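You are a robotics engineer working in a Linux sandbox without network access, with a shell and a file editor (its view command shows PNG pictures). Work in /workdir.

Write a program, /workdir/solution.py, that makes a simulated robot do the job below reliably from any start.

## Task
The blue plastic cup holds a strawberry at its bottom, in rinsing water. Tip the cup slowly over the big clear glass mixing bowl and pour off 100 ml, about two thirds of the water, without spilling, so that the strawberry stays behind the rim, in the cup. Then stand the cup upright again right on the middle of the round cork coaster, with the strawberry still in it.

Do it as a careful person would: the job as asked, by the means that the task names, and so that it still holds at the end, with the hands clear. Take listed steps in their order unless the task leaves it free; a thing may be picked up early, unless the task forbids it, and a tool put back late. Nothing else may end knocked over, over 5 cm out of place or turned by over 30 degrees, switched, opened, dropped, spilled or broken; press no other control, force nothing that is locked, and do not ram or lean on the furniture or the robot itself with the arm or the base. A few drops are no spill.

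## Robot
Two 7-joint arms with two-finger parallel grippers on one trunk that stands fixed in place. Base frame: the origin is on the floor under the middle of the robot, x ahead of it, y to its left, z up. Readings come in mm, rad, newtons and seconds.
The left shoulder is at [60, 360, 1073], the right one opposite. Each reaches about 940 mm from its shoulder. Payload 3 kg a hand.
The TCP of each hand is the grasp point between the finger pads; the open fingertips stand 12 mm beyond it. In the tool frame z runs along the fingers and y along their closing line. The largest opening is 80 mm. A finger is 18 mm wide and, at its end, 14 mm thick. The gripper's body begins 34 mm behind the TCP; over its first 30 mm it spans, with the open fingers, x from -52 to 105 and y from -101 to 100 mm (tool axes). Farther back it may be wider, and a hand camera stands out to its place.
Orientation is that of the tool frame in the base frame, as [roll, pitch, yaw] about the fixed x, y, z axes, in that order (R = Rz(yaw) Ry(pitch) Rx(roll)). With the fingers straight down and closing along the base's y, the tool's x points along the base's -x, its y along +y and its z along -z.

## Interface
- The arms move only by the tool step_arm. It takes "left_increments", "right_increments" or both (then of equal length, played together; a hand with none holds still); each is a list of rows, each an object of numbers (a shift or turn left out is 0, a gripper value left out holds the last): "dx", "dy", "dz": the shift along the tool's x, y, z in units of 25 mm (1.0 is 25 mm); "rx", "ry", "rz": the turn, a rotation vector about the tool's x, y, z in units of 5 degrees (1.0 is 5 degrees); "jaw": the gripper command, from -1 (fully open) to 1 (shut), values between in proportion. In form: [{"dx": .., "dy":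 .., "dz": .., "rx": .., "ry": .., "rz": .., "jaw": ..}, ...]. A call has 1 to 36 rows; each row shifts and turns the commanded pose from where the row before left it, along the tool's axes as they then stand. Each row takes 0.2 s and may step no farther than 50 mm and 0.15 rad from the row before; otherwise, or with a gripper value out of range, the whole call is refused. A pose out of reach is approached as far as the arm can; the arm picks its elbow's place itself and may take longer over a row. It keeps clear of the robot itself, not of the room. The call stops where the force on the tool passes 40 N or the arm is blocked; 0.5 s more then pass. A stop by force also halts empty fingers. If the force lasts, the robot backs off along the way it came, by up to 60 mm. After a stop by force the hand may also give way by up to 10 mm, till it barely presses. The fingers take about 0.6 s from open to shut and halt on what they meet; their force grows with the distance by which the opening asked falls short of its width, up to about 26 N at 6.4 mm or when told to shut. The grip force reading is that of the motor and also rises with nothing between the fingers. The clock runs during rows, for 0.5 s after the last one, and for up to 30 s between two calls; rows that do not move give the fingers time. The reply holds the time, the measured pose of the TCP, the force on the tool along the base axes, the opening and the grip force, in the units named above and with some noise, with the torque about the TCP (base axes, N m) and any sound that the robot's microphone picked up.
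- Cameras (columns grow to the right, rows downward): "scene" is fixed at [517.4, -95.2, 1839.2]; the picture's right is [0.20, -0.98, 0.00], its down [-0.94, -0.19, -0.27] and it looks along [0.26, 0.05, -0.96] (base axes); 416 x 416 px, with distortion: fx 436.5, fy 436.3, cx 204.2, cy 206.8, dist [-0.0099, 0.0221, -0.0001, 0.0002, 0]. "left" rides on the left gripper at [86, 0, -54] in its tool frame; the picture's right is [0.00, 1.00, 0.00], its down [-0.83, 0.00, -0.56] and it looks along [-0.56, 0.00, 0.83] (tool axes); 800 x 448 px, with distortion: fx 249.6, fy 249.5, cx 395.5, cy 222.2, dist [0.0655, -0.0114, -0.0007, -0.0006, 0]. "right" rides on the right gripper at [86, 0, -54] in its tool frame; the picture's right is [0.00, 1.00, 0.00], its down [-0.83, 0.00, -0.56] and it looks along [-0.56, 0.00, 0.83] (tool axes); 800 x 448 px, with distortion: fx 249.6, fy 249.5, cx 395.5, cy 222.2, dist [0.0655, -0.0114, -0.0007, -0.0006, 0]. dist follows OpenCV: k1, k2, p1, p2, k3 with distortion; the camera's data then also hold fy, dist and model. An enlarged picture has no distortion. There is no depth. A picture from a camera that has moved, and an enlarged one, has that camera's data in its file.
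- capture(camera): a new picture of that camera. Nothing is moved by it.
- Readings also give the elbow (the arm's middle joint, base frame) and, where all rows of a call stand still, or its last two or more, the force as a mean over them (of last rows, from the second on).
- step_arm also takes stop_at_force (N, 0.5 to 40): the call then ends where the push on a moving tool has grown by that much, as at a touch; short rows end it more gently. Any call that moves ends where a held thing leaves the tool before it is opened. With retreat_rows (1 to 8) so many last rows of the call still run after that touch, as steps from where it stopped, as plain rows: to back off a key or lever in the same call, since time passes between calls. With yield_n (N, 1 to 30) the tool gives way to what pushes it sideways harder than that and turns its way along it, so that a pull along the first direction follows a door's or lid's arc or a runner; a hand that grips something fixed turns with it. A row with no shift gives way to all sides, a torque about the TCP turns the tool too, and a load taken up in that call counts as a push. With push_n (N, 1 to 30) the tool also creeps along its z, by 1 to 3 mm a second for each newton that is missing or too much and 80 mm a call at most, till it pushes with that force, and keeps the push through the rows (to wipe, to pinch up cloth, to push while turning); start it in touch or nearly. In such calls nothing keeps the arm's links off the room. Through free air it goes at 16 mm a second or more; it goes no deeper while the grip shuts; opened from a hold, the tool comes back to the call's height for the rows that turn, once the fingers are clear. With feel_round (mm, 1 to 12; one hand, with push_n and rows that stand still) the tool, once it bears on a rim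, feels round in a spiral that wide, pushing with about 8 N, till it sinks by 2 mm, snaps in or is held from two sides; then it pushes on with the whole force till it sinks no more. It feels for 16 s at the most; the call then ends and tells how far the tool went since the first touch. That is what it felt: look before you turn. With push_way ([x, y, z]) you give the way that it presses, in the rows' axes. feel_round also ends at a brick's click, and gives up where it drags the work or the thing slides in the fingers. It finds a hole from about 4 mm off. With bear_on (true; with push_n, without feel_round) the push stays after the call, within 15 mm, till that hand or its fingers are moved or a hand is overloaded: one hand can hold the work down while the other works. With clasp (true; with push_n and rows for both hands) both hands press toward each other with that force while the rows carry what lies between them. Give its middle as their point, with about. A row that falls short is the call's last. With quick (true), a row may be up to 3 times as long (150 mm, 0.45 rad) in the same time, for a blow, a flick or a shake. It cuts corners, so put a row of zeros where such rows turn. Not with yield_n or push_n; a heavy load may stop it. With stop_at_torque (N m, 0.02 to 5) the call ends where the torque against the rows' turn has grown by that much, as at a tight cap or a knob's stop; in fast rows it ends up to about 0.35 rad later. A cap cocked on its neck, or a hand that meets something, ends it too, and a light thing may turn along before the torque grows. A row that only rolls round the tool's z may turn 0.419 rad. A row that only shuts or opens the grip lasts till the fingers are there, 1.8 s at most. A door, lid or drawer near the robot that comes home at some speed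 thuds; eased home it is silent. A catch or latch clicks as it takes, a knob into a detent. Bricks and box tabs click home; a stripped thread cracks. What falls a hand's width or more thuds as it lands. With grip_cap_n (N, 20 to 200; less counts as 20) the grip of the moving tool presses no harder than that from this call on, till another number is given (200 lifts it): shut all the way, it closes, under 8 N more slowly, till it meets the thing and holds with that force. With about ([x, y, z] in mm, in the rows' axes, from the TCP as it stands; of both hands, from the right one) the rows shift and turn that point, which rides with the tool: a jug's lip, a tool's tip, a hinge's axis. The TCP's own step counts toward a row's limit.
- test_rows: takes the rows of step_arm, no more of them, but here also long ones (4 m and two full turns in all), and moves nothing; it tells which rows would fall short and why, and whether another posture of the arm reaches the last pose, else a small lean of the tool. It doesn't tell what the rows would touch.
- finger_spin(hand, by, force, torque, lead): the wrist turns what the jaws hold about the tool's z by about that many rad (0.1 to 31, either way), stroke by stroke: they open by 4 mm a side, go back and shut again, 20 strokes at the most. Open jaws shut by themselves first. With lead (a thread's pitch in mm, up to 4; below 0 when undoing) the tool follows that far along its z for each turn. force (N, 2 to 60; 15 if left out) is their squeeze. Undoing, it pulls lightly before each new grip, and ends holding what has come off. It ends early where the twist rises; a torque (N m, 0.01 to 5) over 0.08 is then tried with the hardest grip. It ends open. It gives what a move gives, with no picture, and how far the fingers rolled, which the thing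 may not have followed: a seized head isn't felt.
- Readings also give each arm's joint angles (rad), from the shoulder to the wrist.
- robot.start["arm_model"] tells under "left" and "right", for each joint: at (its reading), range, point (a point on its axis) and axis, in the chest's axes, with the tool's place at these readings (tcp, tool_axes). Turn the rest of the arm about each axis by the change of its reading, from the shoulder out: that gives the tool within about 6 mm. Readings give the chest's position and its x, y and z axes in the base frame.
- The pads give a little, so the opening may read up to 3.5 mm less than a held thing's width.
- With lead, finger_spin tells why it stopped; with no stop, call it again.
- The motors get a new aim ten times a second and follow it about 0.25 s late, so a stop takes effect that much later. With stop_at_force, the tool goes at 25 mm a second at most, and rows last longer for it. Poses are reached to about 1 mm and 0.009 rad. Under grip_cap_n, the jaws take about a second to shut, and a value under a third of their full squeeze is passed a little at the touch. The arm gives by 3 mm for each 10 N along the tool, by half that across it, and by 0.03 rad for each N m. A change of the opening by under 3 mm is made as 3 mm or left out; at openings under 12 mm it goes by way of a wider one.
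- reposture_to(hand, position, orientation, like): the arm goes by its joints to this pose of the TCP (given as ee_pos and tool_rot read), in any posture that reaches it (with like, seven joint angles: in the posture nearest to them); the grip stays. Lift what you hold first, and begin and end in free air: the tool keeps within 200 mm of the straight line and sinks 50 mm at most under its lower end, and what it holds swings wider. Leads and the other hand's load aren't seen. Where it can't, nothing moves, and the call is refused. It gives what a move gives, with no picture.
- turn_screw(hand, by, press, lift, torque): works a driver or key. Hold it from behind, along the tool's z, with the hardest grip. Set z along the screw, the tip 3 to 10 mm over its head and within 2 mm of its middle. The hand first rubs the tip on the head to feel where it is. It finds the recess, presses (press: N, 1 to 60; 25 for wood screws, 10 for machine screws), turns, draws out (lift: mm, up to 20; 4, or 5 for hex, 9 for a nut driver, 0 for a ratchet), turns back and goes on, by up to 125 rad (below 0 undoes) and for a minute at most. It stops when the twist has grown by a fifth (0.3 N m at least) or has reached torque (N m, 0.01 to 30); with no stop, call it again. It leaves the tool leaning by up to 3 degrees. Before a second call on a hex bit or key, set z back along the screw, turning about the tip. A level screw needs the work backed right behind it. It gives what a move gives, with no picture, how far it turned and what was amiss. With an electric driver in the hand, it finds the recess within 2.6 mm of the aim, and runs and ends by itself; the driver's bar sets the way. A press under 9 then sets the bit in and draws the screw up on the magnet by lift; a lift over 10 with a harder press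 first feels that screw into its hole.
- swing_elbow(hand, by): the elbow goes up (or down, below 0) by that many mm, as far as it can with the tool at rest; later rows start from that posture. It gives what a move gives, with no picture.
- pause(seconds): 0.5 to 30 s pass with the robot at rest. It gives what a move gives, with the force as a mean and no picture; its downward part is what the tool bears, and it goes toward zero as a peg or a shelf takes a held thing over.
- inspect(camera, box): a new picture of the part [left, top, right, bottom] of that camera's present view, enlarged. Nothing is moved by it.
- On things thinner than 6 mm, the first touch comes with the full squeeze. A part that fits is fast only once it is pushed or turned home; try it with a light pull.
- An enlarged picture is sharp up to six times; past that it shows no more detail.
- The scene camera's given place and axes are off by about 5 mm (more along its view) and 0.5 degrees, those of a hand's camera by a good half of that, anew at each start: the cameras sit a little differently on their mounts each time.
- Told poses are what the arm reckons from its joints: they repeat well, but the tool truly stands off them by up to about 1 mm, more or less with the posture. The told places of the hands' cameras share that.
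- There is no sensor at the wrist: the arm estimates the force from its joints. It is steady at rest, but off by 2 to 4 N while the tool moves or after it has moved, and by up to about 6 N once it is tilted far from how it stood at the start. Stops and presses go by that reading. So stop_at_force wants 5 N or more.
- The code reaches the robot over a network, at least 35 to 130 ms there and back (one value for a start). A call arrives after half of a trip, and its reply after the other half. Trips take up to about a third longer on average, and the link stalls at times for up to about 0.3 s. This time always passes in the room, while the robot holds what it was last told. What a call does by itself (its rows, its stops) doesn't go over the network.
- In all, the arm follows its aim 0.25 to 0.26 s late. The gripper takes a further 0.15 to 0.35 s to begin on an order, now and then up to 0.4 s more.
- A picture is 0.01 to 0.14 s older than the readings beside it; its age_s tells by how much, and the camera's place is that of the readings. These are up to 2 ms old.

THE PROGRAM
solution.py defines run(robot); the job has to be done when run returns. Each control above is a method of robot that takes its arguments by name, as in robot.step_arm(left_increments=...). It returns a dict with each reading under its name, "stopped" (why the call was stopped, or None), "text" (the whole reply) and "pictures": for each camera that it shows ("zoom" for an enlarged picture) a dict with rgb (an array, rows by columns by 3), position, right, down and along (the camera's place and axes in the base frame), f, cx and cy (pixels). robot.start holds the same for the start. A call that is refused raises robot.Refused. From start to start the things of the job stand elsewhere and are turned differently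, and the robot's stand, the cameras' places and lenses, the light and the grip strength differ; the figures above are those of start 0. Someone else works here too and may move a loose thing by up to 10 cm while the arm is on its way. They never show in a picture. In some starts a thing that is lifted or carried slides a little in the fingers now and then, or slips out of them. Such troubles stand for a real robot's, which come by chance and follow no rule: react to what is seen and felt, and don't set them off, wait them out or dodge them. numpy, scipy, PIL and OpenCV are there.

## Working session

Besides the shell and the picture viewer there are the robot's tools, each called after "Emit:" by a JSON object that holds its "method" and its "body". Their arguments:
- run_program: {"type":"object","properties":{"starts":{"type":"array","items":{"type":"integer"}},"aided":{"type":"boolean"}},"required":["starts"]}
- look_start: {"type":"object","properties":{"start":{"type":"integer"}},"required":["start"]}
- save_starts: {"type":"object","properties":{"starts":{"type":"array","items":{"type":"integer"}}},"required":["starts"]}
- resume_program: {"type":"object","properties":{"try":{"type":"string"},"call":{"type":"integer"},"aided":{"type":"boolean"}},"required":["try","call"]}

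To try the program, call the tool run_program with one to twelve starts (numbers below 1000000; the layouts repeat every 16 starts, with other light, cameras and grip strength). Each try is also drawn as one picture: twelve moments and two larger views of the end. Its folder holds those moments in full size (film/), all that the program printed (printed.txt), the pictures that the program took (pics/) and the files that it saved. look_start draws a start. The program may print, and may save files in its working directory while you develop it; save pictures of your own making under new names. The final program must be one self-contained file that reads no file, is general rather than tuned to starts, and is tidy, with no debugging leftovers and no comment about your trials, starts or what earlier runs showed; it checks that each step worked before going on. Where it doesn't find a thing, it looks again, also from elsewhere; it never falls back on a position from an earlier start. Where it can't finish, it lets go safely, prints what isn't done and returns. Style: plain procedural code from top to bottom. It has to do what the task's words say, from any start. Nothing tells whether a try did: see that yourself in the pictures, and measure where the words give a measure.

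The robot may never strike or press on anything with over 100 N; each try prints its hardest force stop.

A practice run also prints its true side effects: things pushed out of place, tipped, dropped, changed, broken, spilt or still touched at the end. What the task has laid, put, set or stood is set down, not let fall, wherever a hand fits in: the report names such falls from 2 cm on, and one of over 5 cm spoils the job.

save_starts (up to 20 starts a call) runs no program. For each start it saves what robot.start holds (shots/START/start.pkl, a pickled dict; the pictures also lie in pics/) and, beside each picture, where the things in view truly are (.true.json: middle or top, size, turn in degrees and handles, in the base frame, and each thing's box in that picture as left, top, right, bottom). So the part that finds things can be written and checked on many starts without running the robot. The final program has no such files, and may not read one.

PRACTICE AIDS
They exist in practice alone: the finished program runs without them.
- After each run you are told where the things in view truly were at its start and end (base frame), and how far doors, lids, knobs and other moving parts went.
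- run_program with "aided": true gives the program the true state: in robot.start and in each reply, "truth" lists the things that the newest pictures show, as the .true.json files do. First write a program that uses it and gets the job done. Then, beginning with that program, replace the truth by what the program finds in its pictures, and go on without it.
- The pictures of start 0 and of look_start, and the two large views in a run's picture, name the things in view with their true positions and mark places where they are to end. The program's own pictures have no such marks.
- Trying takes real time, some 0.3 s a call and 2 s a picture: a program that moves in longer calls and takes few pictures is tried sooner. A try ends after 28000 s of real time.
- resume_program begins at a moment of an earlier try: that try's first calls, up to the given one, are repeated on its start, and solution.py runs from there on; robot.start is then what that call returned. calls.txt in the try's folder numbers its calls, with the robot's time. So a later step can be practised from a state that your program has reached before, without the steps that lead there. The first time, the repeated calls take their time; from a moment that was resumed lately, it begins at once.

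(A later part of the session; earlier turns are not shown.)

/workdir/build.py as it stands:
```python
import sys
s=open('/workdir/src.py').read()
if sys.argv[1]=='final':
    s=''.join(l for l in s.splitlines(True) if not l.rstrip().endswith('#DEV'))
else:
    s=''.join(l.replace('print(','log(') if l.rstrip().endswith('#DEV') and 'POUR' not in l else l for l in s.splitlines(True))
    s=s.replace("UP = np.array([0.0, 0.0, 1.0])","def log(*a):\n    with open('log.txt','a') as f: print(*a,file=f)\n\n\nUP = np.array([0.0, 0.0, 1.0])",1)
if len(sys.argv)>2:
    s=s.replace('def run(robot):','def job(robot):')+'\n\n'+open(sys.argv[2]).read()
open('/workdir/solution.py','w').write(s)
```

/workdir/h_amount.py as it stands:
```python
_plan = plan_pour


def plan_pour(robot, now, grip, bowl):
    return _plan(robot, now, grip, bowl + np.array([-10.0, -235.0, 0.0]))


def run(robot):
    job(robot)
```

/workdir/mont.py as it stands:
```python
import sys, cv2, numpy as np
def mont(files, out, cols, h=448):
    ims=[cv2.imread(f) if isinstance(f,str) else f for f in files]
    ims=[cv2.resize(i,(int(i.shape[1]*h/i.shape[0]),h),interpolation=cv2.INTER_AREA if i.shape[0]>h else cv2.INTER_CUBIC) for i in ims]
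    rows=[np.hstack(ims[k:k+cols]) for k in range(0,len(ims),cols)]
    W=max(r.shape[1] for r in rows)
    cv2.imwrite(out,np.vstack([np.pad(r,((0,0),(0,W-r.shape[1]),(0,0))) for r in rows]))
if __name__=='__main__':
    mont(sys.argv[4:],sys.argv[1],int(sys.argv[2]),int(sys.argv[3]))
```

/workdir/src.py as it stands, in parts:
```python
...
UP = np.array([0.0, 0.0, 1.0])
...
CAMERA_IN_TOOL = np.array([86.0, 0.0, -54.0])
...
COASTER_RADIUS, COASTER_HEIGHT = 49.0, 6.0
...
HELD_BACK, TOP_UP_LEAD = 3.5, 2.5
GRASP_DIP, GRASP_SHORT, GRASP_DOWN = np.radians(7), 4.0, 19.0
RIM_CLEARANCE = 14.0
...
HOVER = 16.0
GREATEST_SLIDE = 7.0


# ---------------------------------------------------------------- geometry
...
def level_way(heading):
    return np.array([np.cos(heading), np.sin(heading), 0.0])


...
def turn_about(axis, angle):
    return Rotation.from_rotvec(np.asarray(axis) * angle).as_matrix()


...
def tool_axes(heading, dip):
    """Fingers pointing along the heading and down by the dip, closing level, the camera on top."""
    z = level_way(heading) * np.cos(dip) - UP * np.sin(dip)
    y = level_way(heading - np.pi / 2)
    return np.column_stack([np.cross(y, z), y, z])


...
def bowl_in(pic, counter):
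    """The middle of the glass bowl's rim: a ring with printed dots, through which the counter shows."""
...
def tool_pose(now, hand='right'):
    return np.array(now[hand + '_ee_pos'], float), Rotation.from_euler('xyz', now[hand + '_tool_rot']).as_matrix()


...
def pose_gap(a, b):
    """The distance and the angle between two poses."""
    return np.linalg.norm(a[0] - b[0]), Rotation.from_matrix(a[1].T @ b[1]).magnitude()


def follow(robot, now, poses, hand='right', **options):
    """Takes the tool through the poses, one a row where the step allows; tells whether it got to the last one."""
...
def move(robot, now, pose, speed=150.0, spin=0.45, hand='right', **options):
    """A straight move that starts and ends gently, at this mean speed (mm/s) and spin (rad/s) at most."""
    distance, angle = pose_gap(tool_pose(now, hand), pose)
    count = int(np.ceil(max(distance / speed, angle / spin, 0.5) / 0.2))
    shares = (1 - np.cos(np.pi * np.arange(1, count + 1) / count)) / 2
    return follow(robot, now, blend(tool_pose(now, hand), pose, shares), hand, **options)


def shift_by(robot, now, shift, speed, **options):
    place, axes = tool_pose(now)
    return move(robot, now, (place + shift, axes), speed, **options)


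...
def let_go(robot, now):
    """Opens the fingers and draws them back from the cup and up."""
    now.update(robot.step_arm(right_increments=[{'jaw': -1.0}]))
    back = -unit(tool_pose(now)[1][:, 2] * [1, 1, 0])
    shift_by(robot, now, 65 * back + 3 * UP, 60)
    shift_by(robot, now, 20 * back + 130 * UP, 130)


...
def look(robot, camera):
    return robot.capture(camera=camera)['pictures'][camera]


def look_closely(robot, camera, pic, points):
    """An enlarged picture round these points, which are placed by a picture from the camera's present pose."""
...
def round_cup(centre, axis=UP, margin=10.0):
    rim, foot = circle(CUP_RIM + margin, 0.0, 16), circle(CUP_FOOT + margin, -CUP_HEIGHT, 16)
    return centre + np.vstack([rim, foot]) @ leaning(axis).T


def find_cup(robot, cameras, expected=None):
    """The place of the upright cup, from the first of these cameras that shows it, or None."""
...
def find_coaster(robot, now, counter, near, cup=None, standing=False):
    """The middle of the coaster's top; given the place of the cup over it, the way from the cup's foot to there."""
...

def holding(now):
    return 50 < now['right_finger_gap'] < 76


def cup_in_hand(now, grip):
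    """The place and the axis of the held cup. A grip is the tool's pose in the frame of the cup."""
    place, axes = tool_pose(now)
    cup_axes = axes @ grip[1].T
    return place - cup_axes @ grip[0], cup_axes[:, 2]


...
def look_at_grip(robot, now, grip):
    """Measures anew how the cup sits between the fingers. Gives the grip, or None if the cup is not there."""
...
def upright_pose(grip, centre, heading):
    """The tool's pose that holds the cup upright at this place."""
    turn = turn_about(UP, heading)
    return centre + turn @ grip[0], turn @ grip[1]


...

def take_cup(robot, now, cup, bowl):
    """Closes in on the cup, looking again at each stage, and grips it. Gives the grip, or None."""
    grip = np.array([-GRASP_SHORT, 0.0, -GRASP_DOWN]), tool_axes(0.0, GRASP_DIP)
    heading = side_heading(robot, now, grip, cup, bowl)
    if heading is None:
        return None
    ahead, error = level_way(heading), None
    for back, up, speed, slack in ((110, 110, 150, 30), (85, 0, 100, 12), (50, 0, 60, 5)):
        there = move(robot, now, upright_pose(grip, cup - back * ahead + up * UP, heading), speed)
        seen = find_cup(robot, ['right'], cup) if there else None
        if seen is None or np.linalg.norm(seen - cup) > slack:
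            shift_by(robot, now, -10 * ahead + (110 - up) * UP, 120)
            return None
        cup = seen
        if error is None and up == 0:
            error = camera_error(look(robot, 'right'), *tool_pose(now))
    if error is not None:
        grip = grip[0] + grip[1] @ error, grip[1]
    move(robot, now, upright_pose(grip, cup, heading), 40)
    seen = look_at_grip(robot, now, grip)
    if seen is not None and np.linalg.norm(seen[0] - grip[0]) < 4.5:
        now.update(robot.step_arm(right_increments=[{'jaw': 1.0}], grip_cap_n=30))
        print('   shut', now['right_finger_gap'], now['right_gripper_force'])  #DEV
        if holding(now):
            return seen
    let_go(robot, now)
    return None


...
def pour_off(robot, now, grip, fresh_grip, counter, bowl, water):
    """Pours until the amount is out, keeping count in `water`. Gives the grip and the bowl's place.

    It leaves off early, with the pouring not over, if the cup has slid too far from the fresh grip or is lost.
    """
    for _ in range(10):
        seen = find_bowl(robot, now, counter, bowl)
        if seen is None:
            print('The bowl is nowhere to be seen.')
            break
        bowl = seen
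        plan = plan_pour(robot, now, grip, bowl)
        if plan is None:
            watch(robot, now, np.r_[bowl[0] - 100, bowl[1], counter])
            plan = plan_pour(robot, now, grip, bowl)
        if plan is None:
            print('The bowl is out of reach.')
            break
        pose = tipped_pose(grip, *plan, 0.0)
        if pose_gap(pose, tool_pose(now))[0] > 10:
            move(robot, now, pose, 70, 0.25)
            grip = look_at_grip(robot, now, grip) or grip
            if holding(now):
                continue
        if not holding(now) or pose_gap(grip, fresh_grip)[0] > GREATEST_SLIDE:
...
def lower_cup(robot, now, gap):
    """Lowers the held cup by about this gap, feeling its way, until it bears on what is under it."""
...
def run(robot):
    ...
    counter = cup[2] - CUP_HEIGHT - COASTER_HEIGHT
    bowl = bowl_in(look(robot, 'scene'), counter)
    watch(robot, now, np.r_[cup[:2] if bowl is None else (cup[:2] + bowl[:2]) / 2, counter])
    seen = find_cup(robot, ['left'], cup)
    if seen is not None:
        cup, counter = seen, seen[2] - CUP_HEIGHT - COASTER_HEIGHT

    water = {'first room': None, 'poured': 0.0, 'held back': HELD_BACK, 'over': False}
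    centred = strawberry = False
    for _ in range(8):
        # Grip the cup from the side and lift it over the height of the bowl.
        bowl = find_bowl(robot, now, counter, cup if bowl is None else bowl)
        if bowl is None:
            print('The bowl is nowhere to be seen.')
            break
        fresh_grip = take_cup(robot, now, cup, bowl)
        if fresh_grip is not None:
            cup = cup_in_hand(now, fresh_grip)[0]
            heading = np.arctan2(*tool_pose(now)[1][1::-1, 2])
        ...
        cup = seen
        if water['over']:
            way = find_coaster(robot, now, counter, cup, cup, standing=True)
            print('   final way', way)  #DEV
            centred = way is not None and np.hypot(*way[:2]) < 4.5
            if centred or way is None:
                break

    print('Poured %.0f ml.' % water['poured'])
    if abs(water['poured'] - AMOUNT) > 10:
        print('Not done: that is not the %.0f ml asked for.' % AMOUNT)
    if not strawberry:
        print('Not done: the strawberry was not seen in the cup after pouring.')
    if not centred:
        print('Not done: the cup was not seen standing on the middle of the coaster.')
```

```bash
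cd /workdir && cat > h_feel.py <<'E'
def cup_truth(robot):
    return [t['centre'] for t in robot.capture(camera='right')['truth'] if 'cup' in t['name']]


def run(robot):
    now = dict(robot.start)
    heading = np.radians(52)
    spot = np.array([765.0, -225.0, 0.0])
    move(robot, now, (spot + 1020 * UP, tool_axes(heading, 0.1)))
    for dip in (0, 4, 7, 10, 15):
        axes = tool_axes(heading, np.radians(dip))
        move(robot, now, (spot + 915 * UP, axes), 80)
        follow(robot, now, [(spot + z * UP, axes) for z in np.arange(913, 860, -1.5)], stop_at_force=5)
        print('dip', dip, 'touch at', now['right_ee_pos'], now['right_contact_force'], now['right_ft_torque'], now['stopped'])
        shift_by(robot, now, 25 * UP, 50)
    cup = np.array([700.0, -90.0, 934.0])
    ahead = level_way(heading)
    move(robot, now, (cup - 120 * ahead + 10 * UP, tool_axes(heading, 0.1)), 80)
    camera = cup - 30 * ahead - 20 * UP + 330 * level_way(heading + np.pi / 2) + 130 * UP
    laxes = tool_axes(heading - np.pi / 2, np.radians(50)) @ turn_about(UP, np.pi)
    move(robot, now, (camera + 60 * UP - laxes @ CAMERA_IN_TOOL, laxes), hand='left')
    for dip, down in ((7, 36), (10, 42)):
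        axes = tool_axes(heading, np.radians(dip))
        cup[:2] = cup_truth(robot)[0][:2]
        move(robot, now, (cup - 70 * ahead - down * UP, axes), 60)
        for short in (10, 7, 5, 3, 1, -1, -3, -5):
            move(robot, now, (cup - short * ahead - down * UP, axes), 40)
            print(dip, down, 'short', short, now['right_ee_pos'], cup_truth(robot))
            if short == 7:
                pic = look(robot, 'left')
                look_closely(robot, 'left', pic, round_cup(cup - 50 * ahead + 20 * UP, UP, 70))
        move(robot, now, (cup - 70 * ahead - down * UP, axes), 60)
E
python3 build.py dev h_feel.py
```

```text
(no output)
```

Emit:
{"method": "run_program", "body": {"starts": [0], "aided": true}}

```text
start 0: the program ran to its end; ended at 83 s after 67 calls; force stops 2, the hardest at 40 N; side effects: none; picture: runs/026_start0/film.png
truly, at the start (base frame, mm): plastic cup middle [700.0, -90.0, 895.0], turned 180.0 degrees; glass mixing bowl middle [907.0, -19.0, 894.0], turned -86.0 degrees; wooden spatula middle [682.0, 274.0, 864.0], turned -4.0 degrees; wooden spatula middle [698.0, 330.0, 864.0], turned -8.0 degrees; utensil tray middle [710.0, 296.0, 854.0], turned -6.0 degrees; cork coaster middle [700.0, -90.0, 853.0], turned 180.0 degrees; table card stand middle [625.0, -490.0, 891.0], turned 140.0 degrees
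truly, at the end (base frame, mm): plastic cup middle [708.0, -80.0, 895.0], turned 178.0 degrees; glass mixing bowl middle [907.0, -19.0, 894.0], turned -86.0 degrees; cork coaster middle [705.0, -84.0, 853.0], turned -180.0 degrees; table card stand middle [628.0, -489.0, 891.0], turned 140.0 degrees; top mould drawer middle [688.0, 175.0, 636.0], slid to 0.0 (shut 0.0, open 240.0); wooden spatula middle [682.0, 274.0, 864.0], turned -4.0 degrees; utensil tray middle [710.0, 296.0, 854.0], turned -6.0 degrees; wooden spatula middle [698.0, 330.0, 864.0], turned -8.0 degrees
truly, parts that move: top mould drawer slides from 0 (shut) to 240 (open) mm: 0 at the start, 0 to 0 on the way, 0 at the end
dip 0 touch at [768.1, -223.1, 917.9] [-1.4, 2.5, -2.1] [0.34, -0.33, -0.51] stopped in row 6 (right hand): the arm was blocked (hand on something outside); the commanded pose is now the measured one
dip 4 touch at [765.2, -225.5, 898.6] [-1.5, 1.7, -1.5] [0.35, -0.13, -0.27] stopped in row 14 (right hand): the force on the tool changed by as much as was asked; the commanded pose now lies on the row's line, as far along as the tool got
dip 7 touch at [765.3, -224.9, 896.3] [-2.7, 1.1, 0.7] [0.1, -0.09, -0.46] stopped in row 15 (right hand): the force on the tool changed by as much as was asked; the commanded pose now lies on the row's line, as far along as the tool got
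dip 10 touch at [765.5, -225.5, 893.6] [-0.9, 1.7, -0.9] [0.21, 0.05, -0.26] stopped in row 17 (right hand): the force on the tool changed by as much as was asked; the commanded pose now lies on the row's line, as far along as the tool got
dip 15 touch at [765.4, -224.5, 888.5] [-0.7, 2.4, -0.5] [0.15, 0.03, -0.35] stopped in row 21 (right hand): the force on the tool changed by as much as was asked; the commanded pose now lies on the row's line, as far along as the tool got
7 36 short 10 [693.2, -97.7, 897.9] [[700.0, -90.0, 895.0]]
7 36 short 7 [696.0, -95.7, 897.9] [[700.0, -90.0, 895.0]]
7 36 short 5 [696.8, -94.3, 897.8] [[700.0, -90.0, 895.0]]
7 36 short 3 [698.7, -91.8, 897.7] [[700.0, -90.0, 895.0]]
7 36 short 1 [699.5, -91.6, 898.4] [[700.0, -90.0, 895.0]]
7 36 short -1 [700.2, -89.2, 898.1] [[701.0, -88.0, 895.0]]
7 36 short -3 [702.4, -87.1, 898.4] [[703.0, -86.0, 895.0]]
7 36 short -5 [702.9, -86.3, 897.1] [[704.0, -85.0, 895.0]]
10 42 short 10 [666.9, -131.4, 892.9] [[704.0, -85.0, 895.0]]
10 42 short 7 [685.6, -109.1, 893.7] [[704.0, -85.0, 895.0]]
10 42 short 5 [701.3, -89.8, 893.0] [[704.0, -85.0, 895.0]]
10 42 short 3 [702.3, -88.7, 892.9] [[704.0, -85.0, 895.0]]
10 42 short 1 [702.5, -86.7, 893.2] [[704.0, -85.0, 895.0]]
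10 42 short -1 [704.2, -84.2, 893.2] [[706.0, -83.0, 895.0]]
10 42 short -3 [706.0, -82.3, 893.0] [[708.0, -81.0, 895.0]]
10 42 short -5 [706.3, -82.2, 893.1] [[708.0, -80.0, 895.0]]
```

```bash
cd /workdir && cat > h_deep.py <<'E'
GRASP_DIP, GRASP_SHORT, GRASP_DOWN = np.radians(13), 6.0, 36.0
CAP = {}


def run(robot):
    now = dict(robot.start)
    cup = find_cup(robot, ['scene'])
    bowl = bowl_in(look(robot, 'scene'), 850.0)
    fresh = None
    for k in range(7):
        if fresh is None:
            for _ in range(3):
                fresh = take_cup(robot, now, cup, bowl)
                if fresh is not None:
                    break
                cup = find_cup(robot, ['right', 'scene'], cup)
            if fresh is None:
                print('no grip')
                return
        cup = cup_in_hand(now, fresh)[0]
        z0 = now['right_ee_pos'][2]
        shift_by(robot, now, 97 * UP, 50, **CAP)
        if holding(now):
            grip = look_at_grip(robot, now, fresh)
            if grip is None:
                print(k, 'held, unseen', z0, now['right_finger_gap'])
                return
            slide = pose_gap(grip, fresh)
            if slide[0] > 3 or k == 0:
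                print(k, 'held', z0, fresh[0].round(1), grip[0].round(1), 'turned %.1f' % np.degrees(slide[1]), now['right_finger_gap'], now['right_gripper_force'])
            heading = np.arctan2(*tool_pose(now)[1][1::-1, 2])
            move(robot, now, upright_pose(grip, cup + 8 * UP, heading), 70)
            lower_cup(robot, now, 8)
            if slide[0] < 3:
                now.update(robot.step_arm(right_increments=[{'jaw': -1.0}]))
                move(robot, now, upright_pose(fresh, cup, heading), 40)
                now.update(robot.step_arm(right_increments=[{'jaw': 1.0}], grip_cap_n=30))
                continue
        else:
            print(k, 'SLIPPED', z0, now['right_ee_pos'][2] - z0)
        let_go(robot, now)
        fresh = None
        cup = find_cup(robot, ['right', 'scene'], cup)
        if cup is None:
            return
    if fresh is not None:
        let_go(robot, now)
E
python3 build.py dev h_deep.py
```

```text
(no output)
```

Emit:
{"method": "run_program", "body": {"starts": [2002,2010,3102,4,11,25], "aided": true}}

```text
start 2002: the program ran to its end; ended at 110 s after 83 calls; force stops 0; side effects: none; picture: runs/027_start2002/film.png
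truly, at the start (base frame, mm): plastic cup middle [700.0, -190.0, 895.0], turned 180.0 degrees; glass mixing bowl middle [904.0, -97.0, 894.0], turned 91.0 degrees; cork coaster middle [700.0, -190.0, 853.0], turned 180.0 degrees; wooden spatula middle [682.0, 174.0, 864.0], turned -4.0 degrees
truly, at the end (base frame, mm): plastic cup middle [701.0, -190.0, 895.0], turned 163.0 degrees; glass mixing bowl middle [904.0, -97.0, 894.0], turned 91.0 degrees; cork coaster middle [700.0, -190.0, 853.0], turned 180.0 degrees; table card stand middle [625.0, -590.0, 891.0], turned 140.0 degrees; wooden spatula middle [682.0, 174.0, 864.0], turned -4.0 degrees; class sign middle [799.0, -672.0, 1007.0], turned 141.0 degrees
truly, parts that move: top mould drawer slides from 0 (shut) to 240 (open) mm: 0 at the start, 0 to 0 on the way, 0 at the end
0 held 900.4 [ -4.1  -1.4 -35.9] [ -4.5  -1.9 -17. ] turned 0.8 68.5 25.4
6 held 900.2 [ -4.6  -1.6 -35.9] [ -8.1  -2.4 -19.3] turned 13.0 64.4 24.7

start 2010: the program ran to its end; ended at 108 s after 81 calls; force stops 0; side effects: none; picture: runs/027_start2010/film.png
truly, at the start (base frame, mm): plastic cup middle [700.0, -140.0, 895.0], turned 180.0 degrees; glass mixing bowl middle [910.0, -34.0, 894.0], turned -8.0 degrees; cork coaster middle [700.0, -140.0, 853.0], turned 180.0 degrees; table card stand middle [625.0, -540.0, 891.0], turned 140.0 degrees; wooden spatula middle [682.0, 224.0, 864.0], turned -4.0 degrees
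truly, at the end (base frame, mm): plastic cup middle [706.0, -155.0, 895.0], turned 166.0 degrees; glass mixing bowl middle [910.0, -34.0, 894.0], turned -8.0 degrees; cork coaster middle [701.0, -140.0, 853.0], turned -180.0 degrees; table card stand middle [625.0, -540.0, 891.0], turned 140.0 degrees; class sign middle [799.0, -622.0, 1007.0], turned 141.0 degrees; wooden spatula middle [682.0, 224.0, 864.0], turned -4.0 degrees
truly, parts that move: top mould drawer slides from 0 (shut) to 240 (open) mm: 0 at the start, 0 to 0 on the way, 0 at the end
0 held 901.3 [ -4.7  -3.  -31.2] [ -4.7  -2.3 -31.6] turned 0.1 65.1 25.9
1 SLIPPED 901.3 81.10000000000002
6 held 900.3 [ -5.1  -2.1 -32.4] [ -8.2  -2.1 -12.3] turned 11.6 65.3 28.3

start 3102: the program ran to its end; ended at 108 s after 83 calls; force stops 0; side effects: none; picture: runs/027_start3102/film.png
truly, at the start (base frame, mm): plastic cup middle [700.0, -140.0, 895.0], turned 180.0 degrees; glass mixing bowl middle [903.0, -62.0, 894.0], turned -13.0 degrees; wooden spatula middle [682.0, 224.0, 864.0], turned -4.0 degrees; wooden spatula middle [698.0, 280.0, 864.0], turned -8.0 degrees; utensil tray middle [710.0, 247.0, 854.0], turned -6.0 degrees
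truly, at the end (base frame, mm): plastic cup middle [698.0, -142.0, 895.0], turned 168.0 degrees; glass mixing bowl middle [903.0, -62.0, 894.0], turned -13.0 degrees; cork coaster middle [701.0, -140.0, 853.0], turned 180.0 degrees; wooden spatula middle [682.0, 224.0, 864.0], turned -4.0 degrees; wooden spatula middle [698.0, 280.0, 864.0], turned -8.0 degrees; utensil tray middle [710.0, 247.0, 854.0], turned -6.0 degrees; class sign middle [799.0, -622.0, 1007.0], turned 141.0 degrees
truly, parts that move: top mould drawer slides from 0 (shut) to 240 (open) mm: 0 at the start, 0 to 0 on the way, 0 at the end
0 held 900.8 [ -2.8   1.9 -39.5] [ -2.7   1.7 -39.2] turned 0.0 64.6 29.7
4 held 900.3 [ -2.8   1.9 -39.5] [ -4.1   2.2 -18.4] turned 12.0 65.0 34.0
6 held 901.6 [ -2.6   2.2 -38.6] [ -3.3   1.8 -42.9] turned 5.3 60.5 25.3

start 4: the program ran to its end; ended at 110 s after 91 calls; force stops 0; side effects: none; picture: runs/027_start4/film.png
truly, at the start (base frame, mm): plastic cup middle [700.0, -140.0, 895.0], turned 180.0 degrees; glass mixing bowl middle [915.0, -76.0, 894.0], turned -116.0 degrees; wooden spatula middle [682.0, 224.0, 864.0], turned -4.0 degrees; wooden spatula middle [698.0, 280.0, 864.0], turned -8.0 degrees; utensil tray middle [710.0, 246.0, 854.0], turned -6.0 degrees
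truly, at the end (base frame, mm): plastic cup middle [695.0, -143.0, 895.0], turned 167.0 degrees; glass mixing bowl middle [915.0, -76.0, 894.0], turned -116.0 degrees; cork coaster middle [700.0, -140.0, 853.0], turned -180.0 degrees; table card stand middle [625.0, -540.0, 891.0], turned 140.0 degrees; wooden spatula middle [682.0, 224.0, 864.0], turned -4.0 degrees; wooden spatula middle [698.0, 280.0, 864.0], turned -8.0 degrees; utensil tray middle [710.0, 246.0, 854.0], turned -6.0 degrees; class sign middle [799.0, -623.0, 1007.0], turned 140.0 degrees
truly, parts that move: top mould drawer slides from 0 (shut) to 240 (open) mm: 0 at the start, 0 to 0 on the way, 0 at the end
0 SLIPPED 899.2 75.79999999999995
2 SLIPPED 899.9 72.10000000000002
6 held 900.5 [ -6.8   3.7 -32.1] [-10.9   3.1  -9.1] turned 12.0 66.0 23.1

start 11: the program ran to its end; ended at 101 s after 72 calls; force stops 0; side effects: none; picture: runs/027_start11/film.png
truly, at the start (base frame, mm): plastic cup middle [700.0, -90.0, 895.0], turned 180.0 degrees; glass mixing bowl middle [904.0, 7.0, 894.0], turned -1.0 degrees; wooden spatula middle [682.0, 274.0, 864.0], turned -4.0 degrees; wooden spatula middle [698.0, 330.0, 864.0], turned -8.0 degrees; utensil tray middle [710.0, 296.0, 854.0], turned -6.0 degrees; cork coaster middle [700.0, -90.0, 853.0], turned 180.0 degrees
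truly, at the end (base frame, mm): plastic cup middle [697.0, -91.0, 895.0], turned 172.0 degrees; glass mixing bowl middle [904.0, 7.0, 894.0], turned -1.0 degrees; cork coaster middle [700.0, -90.0, 853.0], turned 180.0 degrees; wooden spatula middle [682.0, 274.0, 864.0], turned -4.0 degrees; wooden spatula middle [698.0, 330.0, 864.0], turned -8.0 degrees; utensil tray middle [710.0, 296.0, 854.0], turned -6.0 degrees; class sign middle [799.0, -573.0, 1007.0], turned 140.0 degrees
truly, parts that move: top mould drawer slides from 0 (shut) to 240 (open) mm: 0 at the start, 0 to 0 on the way, 0 at the end
0 held 899.1 [ -3.3   0.5 -34.8] [ -4.6   0.2 -34.5] turned 0.7 62.3 22.0
6 held 899.0 [ -3.3   0.5 -34.8] [-7.8  0.4 -7.2] turned 11.5 66.2 21.9

start 25: the program ran to its end; ended at 134 s after 112 calls; force stops 0; side effects: none; picture: runs/027_start25/film.png
truly, at the start (base frame, mm): plastic cup middle [700.0, -90.0, 895.0], turned 180.0 degrees; glass mixing bowl middle [917.0, -13.0, 894.0], turned 93.0 degrees; cork coaster middle [700.0, -90.0, 853.0], turned 180.0 degrees; wooden spatula middle [682.0, 274.0, 864.0], turned -4.0 degrees; table card stand middle [625.0, -490.0, 891.0], turned 140.0 degrees
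truly, at the end (base frame, mm): plastic cup middle [701.0, -92.0, 895.0], turned 171.0 degrees; glass mixing bowl middle [917.0, -13.0, 894.0], turned 93.0 degrees; cork coaster middle [700.0, -90.0, 853.0], turned -180.0 degrees; table card stand middle [625.0, -490.0, 891.0], turned 140.0 degrees; wooden spatula middle [682.0, 274.0, 864.0], turned -4.0 degrees; class sign middle [799.0, -572.0, 1007.0], turned 141.0 degrees
truly, parts that move: top mould drawer slides from 0 (shut) to 240 (open) mm: 0 at the start, 0 to 0 on the way, 0 at the end
0 held 899.0 [ -7.3   3.3 -36.5] [ -7.5   1.5 -36.1] turned 0.1 63.4 32.6
3 held 899.3 [ -7.3   3.3 -36.5] [-13.7   2.1  -7.7] turned 12.6 66.1 33.3
4 held 898.7 [ -7.    2.4 -36.6] [ -9.2   1.7 -15.1] turned 11.5 65.4 32.7
5 held 899.3 [ -6.3   1.4 -35.9] [ -6.5   1.8 -40.4] turned 2.5 60.3 30.1
```

```bash
cd /workdir && sed -i "s/^CAP = {}/CAP = {'grip_cap_n': 200}/" h_deep.py && python3 build.py dev h_deep.py
```

```text
(no output)
```

Emit:
{"method": "run_program", "body": {"starts": [2002,2010,3102,4,11,25], "aided": true}}

```text
start 2002: the program ran to its end; ended at 114 s after 85 calls; force stops 0; side effects: none; picture: runs/028_start2002/film.png
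truly, at the start (base frame, mm): plastic cup middle [700.0, -190.0, 895.0], turned 180.0 degrees; glass mixing bowl middle [904.0, -97.0, 894.0], turned 91.0 degrees; cork coaster middle [700.0, -190.0, 853.0], turned 180.0 degrees; wooden spatula middle [682.0, 174.0, 864.0], turned -4.0 degrees
truly, at the end (base frame, mm): plastic cup middle [700.0, -193.0, 895.0], turned 164.0 degrees; glass mixing bowl middle [904.0, -97.0, 894.0], turned 91.0 degrees; cork coaster middle [700.0, -190.0, 853.0], turned -180.0 degrees; table card stand middle [625.0, -590.0, 891.0], turned 140.0 degrees; class sign middle [799.0, -672.0, 1007.0], turned 141.0 degrees; wooden spatula middle [682.0, 174.0, 864.0], turned -4.0 degrees
truly, parts that move: top mould drawer slides from 0 (shut) to 240 (open) mm: 0 at the start, 0 to 0 on the way, 0 at the end
0 held 899.0 [ -4.1  -3.  -37. ] [ -5.2  -0.9 -23. ] turned 3.9 67.6 41.1

start 2010: the program ran to its end; ended at 122 s after 96 calls; force stops 0; side effects: none; picture: runs/028_start2010/film.png
truly, at the start (base frame, mm): plastic cup middle [700.0, -140.0, 895.0], turned 180.0 degrees; glass mixing bowl middle [910.0, -34.0, 894.0], turned -8.0 degrees; cork coaster middle [700.0, -140.0, 853.0], turned 180.0 degrees; table card stand middle [625.0, -540.0, 891.0], turned 140.0 degrees; wooden spatula middle [682.0, 224.0, 864.0], turned -4.0 degrees
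truly, at the end (base frame, mm): plastic cup middle [699.0, -144.0, 895.0], turned 168.0 degrees; glass mixing bowl middle [910.0, -34.0, 894.0], turned -8.0 degrees; cork coaster middle [701.0, -140.0, 853.0], turned 180.0 degrees; table card stand middle [625.0, -540.0, 891.0], turned 140.0 degrees; wooden spatula middle [682.0, 224.0, 864.0], turned -4.0 degrees; class sign middle [799.0, -622.0, 1007.0], turned 141.0 degrees
truly, parts that move: top mould drawer slides from 0 (shut) to 240 (open) mm: 0 at the start, 0 to 0 on the way, 0 at the end
0 held 900.5 [ -6.2  -2.4 -32.1] [ -6.2  -2.5 -32.1] turned 0.1 64.6 41.9
3 held 899.9 [ -6.2  -2.4 -32.1] [-16.4  -2.3 -11.8] turned 13.5 65.1 42.9
4 held 899.6 [ -6.2  -2.1 -33.1] [ -9.   -2.5 -13. ] turned 12.1 65.0 42.8
6 held 899.5 [ -5.5  -2.8 -32.9] [ -8.2  -2.4 -15. ] turned 12.8 64.6 42.5

start 3102: the program ran to its end; ended at 112 s after 93 calls; force stops 0; side effects: none; picture: runs/028_start3102/film.png
truly, at the start (base frame, mm): plastic cup middle [700.0, -140.0, 895.0], turned 180.0 degrees; glass mixing bowl middle [903.0, -62.0, 894.0], turned -13.0 degrees; wooden spatula middle [682.0, 224.0, 864.0], turned -4.0 degrees; wooden spatula middle [698.0, 280.0, 864.0], turned -8.0 degrees; utensil tray middle [710.0, 247.0, 854.0], turned -6.0 degrees
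truly, at the end (base frame, mm): plastic cup middle [701.0, -148.0, 895.0], turned 166.0 degrees; glass mixing bowl middle [903.0, -62.0, 894.0], turned -13.0 degrees; cork coaster middle [700.0, -140.0, 853.0], turned 180.0 degrees; wooden spatula middle [682.0, 224.0, 864.0], turned -4.0 degrees; wooden spatula middle [698.0, 280.0, 864.0], turned -8.0 degrees; utensil tray middle [710.0, 247.0, 854.0], turned -6.0 degrees; class sign middle [799.0, -622.0, 1007.0], turned 141.0 degrees
truly, parts that move: top mould drawer slides from 0 (shut) to 240 (open) mm: 0 at the start, 0 to 0 on the way, 0 at the end
0 held 900.7 [ -3.    2.3 -39.2] [ -3.    1.9 -39.2] turned 0.1 64.6 29.6
2 SLIPPED 900.9 80.5
4 held 901.0 [ -3.9   1.6 -38.4] [-11.4   1.7 -12.9] turned 13.8 65.9 34.2
6 held 900.9 [ -2.5   1.2 -38.9] [ -4.2   2.1 -21.4] turned 12.8 64.5 33.8

start 4: the program ran to its end; ended at 128 s after 107 calls; force stops 0; side effects: none; picture: runs/028_start4/film.png
truly, at the start (base frame, mm): plastic cup middle [700.0, -140.0, 895.0], turned 180.0 degrees; glass mixing bowl middle [915.0, -76.0, 894.0], turned -116.0 degrees; wooden spatula middle [682.0, 224.0, 864.0], turned -4.0 degrees; wooden spatula middle [698.0, 280.0, 864.0], turned -8.0 degrees; utensil tray middle [710.0, 246.0, 854.0], turned -6.0 degrees
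truly, at the end (base frame, mm): plastic cup middle [701.0, -144.0, 895.0], turned 167.0 degrees; glass mixing bowl middle [915.0, -76.0, 894.0], turned -116.0 degrees; cork coaster middle [701.0, -140.0, 853.0], turned -180.0 degrees; table card stand middle [625.0, -540.0, 891.0], turned 140.0 degrees; wooden spatula middle [682.0, 224.0, 864.0], turned -4.0 degrees; wooden spatula middle [698.0, 280.0, 864.0], turned -8.0 degrees; utensil tray middle [710.0, 246.0, 854.0], turned -6.0 degrees; class sign middle [799.0, -623.0, 1007.0], turned 140.0 degrees
truly, parts that move: top mould drawer slides from 0 (shut) to 240 (open) mm: 0 at the start, 0 to 0 on the way, 0 at the end
0 SLIPPED 899.7 84.69999999999993
4 held 898.7 [ -7.1   3.6 -32.7] [-11.6   3.  -10.5] turned 11.6 65.6 22.7
5 held 899.7 [ -6.6   4.4 -32.2] [-11.5   3.6 -13.4] turned 13.3 64.9 21.9

start 11: the program ran to its end; ended at 118 s after 101 calls; force stops 0; side effects: spilled 32 ml or g; something was spilt; picture: runs/028_start11/film.png
truly, at the start (base frame, mm): plastic cup middle [700.0, -90.0, 895.0], turned 180.0 degrees; glass mixing bowl middle [904.0, 7.0, 894.0], turned -1.0 degrees; wooden spatula middle [682.0, 274.0, 864.0], turned -4.0 degrees; wooden spatula middle [698.0, 330.0, 864.0], turned -8.0 degrees; utensil tray middle [710.0, 296.0, 854.0], turned -6.0 degrees; cork coaster middle [700.0, -90.0, 853.0], turned 180.0 degrees
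truly, at the end (base frame, mm): plastic cup middle [740.0, -160.0, 889.0], turned 165.0 degrees; glass mixing bowl middle [904.0, 7.0, 894.0], turned -1.0 degrees; cork coaster middle [694.0, -93.0, 853.0], turned -174.0 degrees; wooden spatula middle [682.0, 274.0, 864.0], turned -4.0 degrees; class sign middle [799.0, -573.0, 1007.0], turned 140.0 degrees; wooden spatula middle [698.0, 330.0, 864.0], turned -8.0 degrees; utensil tray middle [710.0, 296.0, 854.0], turned -6.0 degrees
truly, parts that move: top mould drawer slides from 0 (shut) to 240 (open) mm: 0 at the start, 0 to 0 on the way, 0 at the end
0 SLIPPED 899.6 70.0
1 SLIPPED 900.2 97.19999999999993
4 SLIPPED 900.5 97.10000000000002
6 held 893.8 [ -4.2  -0.8 -34.4] [ -7.6   0.1 -10.3] turned 11.5 65.9 22.2

start 25: the program ran to its end; ended at 122 s after 97 calls; force stops 0; side effects: none; picture: runs/028_start25/film.png
truly, at the start (base frame, mm): plastic cup middle [700.0, -90.0, 895.0], turned 180.0 degrees; glass mixing bowl middle [917.0, -13.0, 894.0], turned 93.0 degrees; cork coaster middle [700.0, -90.0, 853.0], turned 180.0 degrees; wooden spatula middle [682.0, 274.0, 864.0], turned -4.0 degrees; table card stand middle [625.0, -490.0, 891.0], turned 140.0 degrees
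truly, at the end (base frame, mm): plastic cup middle [700.0, -88.0, 895.0], turned 172.0 degrees; glass mixing bowl middle [917.0, -13.0, 894.0], turned 93.0 degrees; cork coaster middle [700.0, -90.0, 853.0], turned -180.0 degrees; table card stand middle [625.0, -490.0, 891.0], turned 140.0 degrees; wooden spatula middle [682.0, 274.0, 864.0], turned -4.0 degrees; class sign middle [799.0, -572.0, 1007.0], turned 141.0 degrees
truly, parts that move: top mould drawer slides from 0 (shut) to 240 (open) mm: 0 at the start, 0 to 0 on the way, 0 at the end
0 held 899.3 [ -7.1   2.6 -36.1] [ -9.3   1.9 -36. ] turned 1.7 61.2 33.0
1 held 899.0 [ -7.1   2.6 -36.1] [ -9.5   1.7 -12.6] turned 11.2 65.8 33.2
5 held 898.4 [ -7.7   2.6 -36.3] [ -8.1   1.7 -19.8] turned 10.2 64.4 33.2
```

```bash
cd /workdir && sed -i "s/^CAP = .*/CAP = {}/; s/^GRASP_DIP, GRASP_SHORT, GRASP_DOWN = .*/GRASP_DIP, GRASP_SHORT, GRASP_DOWN = np.radians(9), 3.0, 34.0/; s/for k in range(7)/for k in range(12)/" h_deep.py && python3 build.py dev h_deep.py
```

```text
(no output)
```

Emit:
{"method": "run_program", "body": {"starts": [4,11,22,2002], "aided": true}}

```text
start 4: the program ran to its end; ended at 171 s after 123 calls; force stops 0; side effects: none; picture: runs/029_start4/film.png
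truly, at the start (base frame, mm): plastic cup middle [700.0, -140.0, 895.0], turned 180.0 degrees; glass mixing bowl middle [915.0, -76.0, 894.0], turned -116.0 degrees; wooden spatula middle [682.0, 224.0, 864.0], turned -4.0 degrees; wooden spatula middle [698.0, 280.0, 864.0], turned -8.0 degrees; utensil tray middle [710.0, 246.0, 854.0], turned -6.0 degrees
truly, at the end (base frame, mm): plastic cup middle [700.0, -141.0, 895.0], turned 167.0 degrees; glass mixing bowl middle [915.0, -76.0, 894.0], turned -116.0 degrees; cork coaster middle [700.0, -140.0, 853.0], turned -180.0 degrees; table card stand middle [625.0, -540.0, 891.0], turned 140.0 degrees; wooden spatula middle [682.0, 224.0, 864.0], turned -4.0 degrees; wooden spatula middle [698.0, 280.0, 864.0], turned -8.0 degrees; utensil tray middle [710.0, 246.0, 854.0], turned -6.0 degrees; class sign middle [799.0, -623.0, 1007.0], turned 140.0 degrees
truly, parts that move: top mould drawer slides from 0 (shut) to 240 (open) mm: 0 at the start, 0 to 0 on the way, 0 at the end
0 held 902.4 [ -2.6   3.3 -30.9] [ -2.9   3.5 -29.4] turned 0.1 65.3 22.9
7 held 902.1 [ -2.6   3.3 -30.9] [-4.9  3.1 -6.4] turned 7.8 66.2 23.1
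11 held 900.8 [ -3.8   3.8 -30.8] [-6.9  3.4 -7.7] turned 7.9 66.0 22.6

start 11: the program ran to its end; ended at 215 s after 173 calls; force stops 0; side effects: none; picture: runs/029_start11/film.png
truly, at the start (base frame, mm): plastic cup middle [700.0, -90.0, 895.0], turned 180.0 degrees; glass mixing bowl middle [904.0, 7.0, 894.0], turned -1.0 degrees; wooden spatula middle [682.0, 274.0, 864.0], turned -4.0 degrees; wooden spatula middle [698.0, 330.0, 864.0], turned -8.0 degrees; utensil tray middle [710.0, 296.0, 854.0], turned -6.0 degrees; cork coaster middle [700.0, -90.0, 853.0], turned 180.0 degrees
truly, at the end (base frame, mm): plastic cup middle [700.0, -92.0, 895.0], turned 171.0 degrees; glass mixing bowl middle [904.0, 7.0, 894.0], turned -1.0 degrees; cork coaster middle [700.0, -91.0, 853.0], turned -180.0 degrees; wooden spatula middle [682.0, 274.0, 864.0], turned -4.0 degrees; wooden spatula middle [698.0, 330.0, 864.0], turned -8.0 degrees; utensil tray middle [710.0, 296.0, 854.0], turned -6.0 degrees; class sign middle [799.0, -573.0, 1007.0], turned 140.0 degrees
truly, parts that move: top mould drawer slides from 0 (shut) to 240 (open) mm: 0 at the start, 0 to 0 on the way, 0 at the end
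0 held 901.7 [ -0.7   0.6 -32. ] [ -0.7   0.5 -32.1] turned 0.1 64.4 22.0
3 held 902.3 [ -0.7   0.6 -32. ] [ 0.5  0.4 -4.8] turned 1.9 66.2 22.1
5 held 901.2 [ -0.6   1.  -32.6] [ -1.2   0.3 -36.1] turned 1.9 60.8 21.0
6 held 900.8 [ -0.7  -0.1 -33. ] [ -3.4   0.2 -11.6] turned 7.8 65.9 22.2
8 held 902.2 [  0.1   0.5 -31.7] [ -0.2   0.6 -36.3] turned 1.9 60.8 19.7
10 held 900.6 [ -0.2   0.9 -33.1] [ -2.1   0.6 -10.1] turned 7.6 65.9 21.9

start 22: the program ran to its end; ended at 187 s after 137 calls; force stops 0; side effects: none; picture: runs/029_start22/film.png
truly, at the start (base frame, mm): plastic cup middle [700.0, -140.0, 895.0], turned 180.0 degrees; glass mixing bowl middle [919.0, -59.0, 894.0], turned 104.0 degrees; wooden spatula middle [682.0, 224.0, 864.0], turned -4.0 degrees; wooden spatula middle [698.0, 280.0, 864.0], turned -8.0 degrees; utensil tray middle [710.0, 247.0, 854.0], turned -6.0 degrees; table card stand middle [625.0, -540.0, 891.0], turned 140.0 degrees; cork coaster middle [700.0, -140.0, 853.0], turned 180.0 degrees
truly, at the end (base frame, mm): plastic cup middle [699.0, -141.0, 895.0], turned 167.0 degrees; glass mixing bowl middle [919.0, -59.0, 894.0], turned 104.0 degrees; cork coaster middle [700.0, -140.0, 853.0], turned -180.0 degrees; wooden spatula middle [682.0, 224.0, 864.0], turned -4.0 degrees; wooden spatula middle [698.0, 280.0, 864.0], turned -8.0 degrees; utensil tray middle [710.0, 247.0, 854.0], turned -6.0 degrees
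truly, parts that move: top mould drawer slides from 0 (shut) to 240 (open) mm: 0 at the start, 0 to 0 on the way, 0 at the end
0 held 901.1 [  1.    1.1 -35.3] [  0.9   0.5 -35.1] turned 0.4 65.5 23.8
4 held 901.6 [  1.    1.1 -35.3] [  0.4   0.4 -41. ] turned 3.7 60.7 21.0
6 held 901.4 [  1.4   1.4 -34.4] [ -0.1   0.7 -10.8] turned 7.5 66.1 24.2

start 2002: the program ran to its end; ended at 209 s after 171 calls; force stops 0; side effects: none; picture: runs/029_start2002/film.png
truly, at the start (base frame, mm): plastic cup middle [700.0, -190.0, 895.0], turned 180.0 degrees; glass mixing bowl middle [904.0, -97.0, 894.0], turned 91.0 degrees; cork coaster middle [700.0, -190.0, 853.0], turned 180.0 degrees; wooden spatula middle [682.0, 174.0, 864.0], turned -4.0 degrees
truly, at the end (base frame, mm): plastic cup middle [701.0, -192.0, 895.0], turned 164.0 degrees; glass mixing bowl middle [904.0, -97.0, 894.0], turned 91.0 degrees; cork coaster middle [700.0, -190.0, 853.0], turned 180.0 degrees; table card stand middle [625.0, -590.0, 891.0], turned 140.0 degrees; wooden spatula middle [682.0, 174.0, 864.0], turned -4.0 degrees
truly, parts that move: top mould drawer slides from 0 (shut) to 240 (open) mm: 0 at the start, 0 to 0 on the way, 0 at the end
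0 held 901.3 [ -1.   -2.1 -35.3] [ -0.4  -1.9 -34.7] turned 0.5 65.8 24.7
1 held 901.0 [ -1.   -2.1 -35.3] [ 0.2 -2.2 -8.2] turned 5.2 68.1 24.5
2 held 902.0 [ -0.5  -1.4 -34. ] [ 0.7 -2.7 -8.6] turned 3.8 66.0 23.6
4 held 901.9 [ -1.   -2.1 -34.2] [ -1.8  -1.8 -38.2] turned 2.4 61.0 24.5
6 held 900.8 [ -1.   -2.1 -35.1] [ -3.3  -1.9 -17.1] turned 8.3 65.1 26.6
9 held 901.4 [ -1.1  -2.8 -34.5] [ -0.1  -2.8 -17.5] turned 7.6 64.9 27.9
11 held 900.8 [ -0.2  -1.8 -34.8] [ -1.   -2.1 -17.6] turned 8.1 64.9 27.7
```

```bash
cd /workdir && ls runs/026_start0/pics/*zoom.png && python3 mont.py m.png 2 336 runs/026_start0/pics/*zoom.png
```

```text
runs/026_start0/pics/039_zoom.png
runs/026_start0/pics/065_zoom.png
```

View /workdir/m.png

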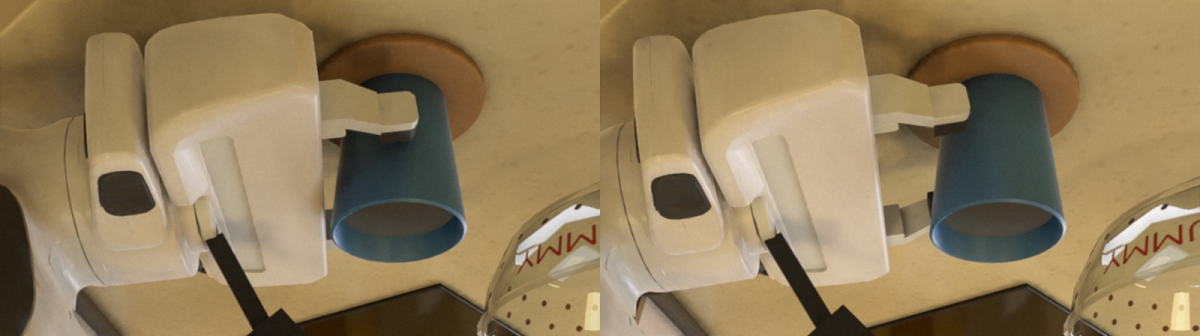

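```bash
cd /workdir && cp src.py src_v2.py && python3 - <<'E'
s=open('src.py').read()
def rep(a,b):
    global s
    assert s.count(a)==1,(s.count(a),a)
    s=s.replace(a,b)
rep("np.radians(7), 4.0, 19.0","np.radians(9), 3.0, 34.0")
rep("""    shift_by(robot, now, 65 * back + 3 * UP, 60)""","""    shift_by(robot, now, 65 * back + 8 * UP, 60)""")
rep('''def take_cup(robot, now, cup, bowl):
    """Closes in on the cup, looking again at each stage, and grips it. Gives the grip, or None."""
    grip = np.array([-GRASP_SHORT, 0.0, -GRASP_DOWN]), tool_axes(0.0, GRASP_DIP)
''','''def take_cup(robot, now, cup, bowl, off_middle):
    """Closes in on the cup, looking again at each stage, and grips it. Gives the grip, or None.

    The grip is as low on the widening wall as the hand has room for. That is less where the cup
    stands off the coaster's middle, as the hand may have to pass over the coaster.
    """
    less_room = np.interp(off_middle, [6, 12, 30, 40], [0, 3, 3, COASTER_HEIGHT + 4])
    grip = np.array([-GRASP_SHORT, 0.0, less_room - GRASP_DOWN]), tool_axes(0.0, GRASP_DIP)
''')
rep('''def holding(now):''','''def off_coaster(robot, now, counter, cup):
    """How far the standing cup is from the coaster's middle; infinite if the two are not seen."""
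    way = find_coaster(robot, now, counter, cup, cup, standing=True)
    return np.inf if way is None else np.hypot(*way[:2])


def holding(now):''')
rep("""    centred = strawberry = False
    for _ in range(8):
""","""    off_middle, strawberry = off_coaster(robot, now, counter, cup), False
    for _ in range(10):
""")
rep("take_cup(robot, now, cup, bowl)\n        if fresh","take_cup(robot, now, cup, bowl, off_middle)\n        if fresh")
i=s.index("        if seen is None:\n            print('The cup is not to be seen standing upright.')")
j=s.index("    print('Poured %.0f ml.'")
s=s[:i]+"""        if seen is None:
            print('The cup is not to be seen standing upright.')
            off_middle = np.inf
            break
        cup, off_middle = seen, off_coaster(robot, now, counter, seen)
        print('   off middle', off_middle)  #DEV
        if water['over'] and not CENTRED < off_middle < np.inf:
            break

"""+s[j:]
rep("    if not centred:\n","    if off_middle > CENTRED:\n")
rep("GREATEST_SLIDE = 7.0\n","GREATEST_SLIDE = 7.0\nCENTRED = 4.5\n")
open('src.py','w').write(s)
E
sed -n '/^def run/,$p' src.py; python3 build.py dev h_amount.py
```

```text
def run(robot):
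    now = dict(robot.start)

    # Find the cup, and have the left hand's camera watch it and the bowl.
    cup = find_cup(robot, ['scene', 'left', 'right'])
    for side in (100.0, -250.0):
        if cup is None:
            watch(robot, now, np.array([750.0, side, robot.start['left_ee_pos'][2] - 320]))
            cup = find_cup(robot, ['left', 'scene'])
    if cup is None:
        print('Not done: the cup is nowhere to be seen, so nothing was poured.')
        return
    counter = cup[2] - CUP_HEIGHT - COASTER_HEIGHT
    bowl = bowl_in(look(robot, 'scene'), counter)
    watch(robot, now, np.r_[cup[:2] if bowl is None else (cup[:2] + bowl[:2]) / 2, counter])
    seen = find_cup(robot, ['left'], cup)
    if seen is not None:
        cup, counter = seen, seen[2] - CUP_HEIGHT - COASTER_HEIGHT

    water = {'first room': None, 'poured': 0.0, 'held back': HELD_BACK, 'over': False}
    off_middle, strawberry = off_coaster(robot, now, counter, cup), False
    for _ in range(10):
        # Grip the cup from the side and lift it over the height of the bowl.
        bowl = find_bowl(robot, now, counter, cup if bowl is None else bowl)
        if bowl is None:
            print('The bowl is nowhere to be seen.')
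            break
        fresh_grip = take_cup(robot, now, cup, bowl, off_middle)
        if fresh_grip is not None:
            cup = cup_in_hand(now, fresh_grip)[0]
            heading = np.arctan2(*tool_pose(now)[1][1::-1, 2])
            high = counter + BOWL_HEIGHT + RIM_CLEARANCE + CUP_HEIGHT
            grip = carry(robot, now, fresh_grip, np.r_[cup[:2], high], heading, 50)

            # Pour, see that the strawberry has stayed behind, and stand the cup on the coaster.
            if holding(now) and not water['over'] and pose_gap(grip, fresh_grip)[0] < GREATEST_SLIDE:
                grip, bowl = pour_off(robot, now, grip, fresh_grip, counter, bowl, water)
            if holding(now):
                strawberry = strawberry_in(look(robot, 'right'), *cup_in_hand(now, grip))
                stand_cup(robot, now, grip, counter, bowl, cup)
            if not holding(now):
                print('The cup slipped out of the fingers; water may have been spilt.')
            let_go(robot, now)

        # See where the cup stands now, and go round again if the job asks for it.
        for camera in viewpoints(robot, now, np.r_[cup[:2], counter]):
            seen = find_cup(robot, [camera], cup)
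            if seen is not None:
                break
        if seen is None:
            print('The cup is not to be seen standing upright.')
            off_middle = np.inf
            break
        cup, off_middle = seen, off_coaster(robot, now, counter, seen)
        print('   off middle', off_middle)  #DEV
        if water['over'] and not CENTRED < off_middle < np.inf:
            break

    print('Poured %.0f ml.' % water['poured'])
    if abs(water['poured'] - AMOUNT) > 10:
        print('Not done: that is not the %.0f ml asked for.' % AMOUNT)
    if not strawberry:
        print('Not done: the strawberry was not seen in the cup after pouring.')
    if off_middle > CENTRED:
        print('Not done: the cup was not seen standing on the middle of the coaster.')
```

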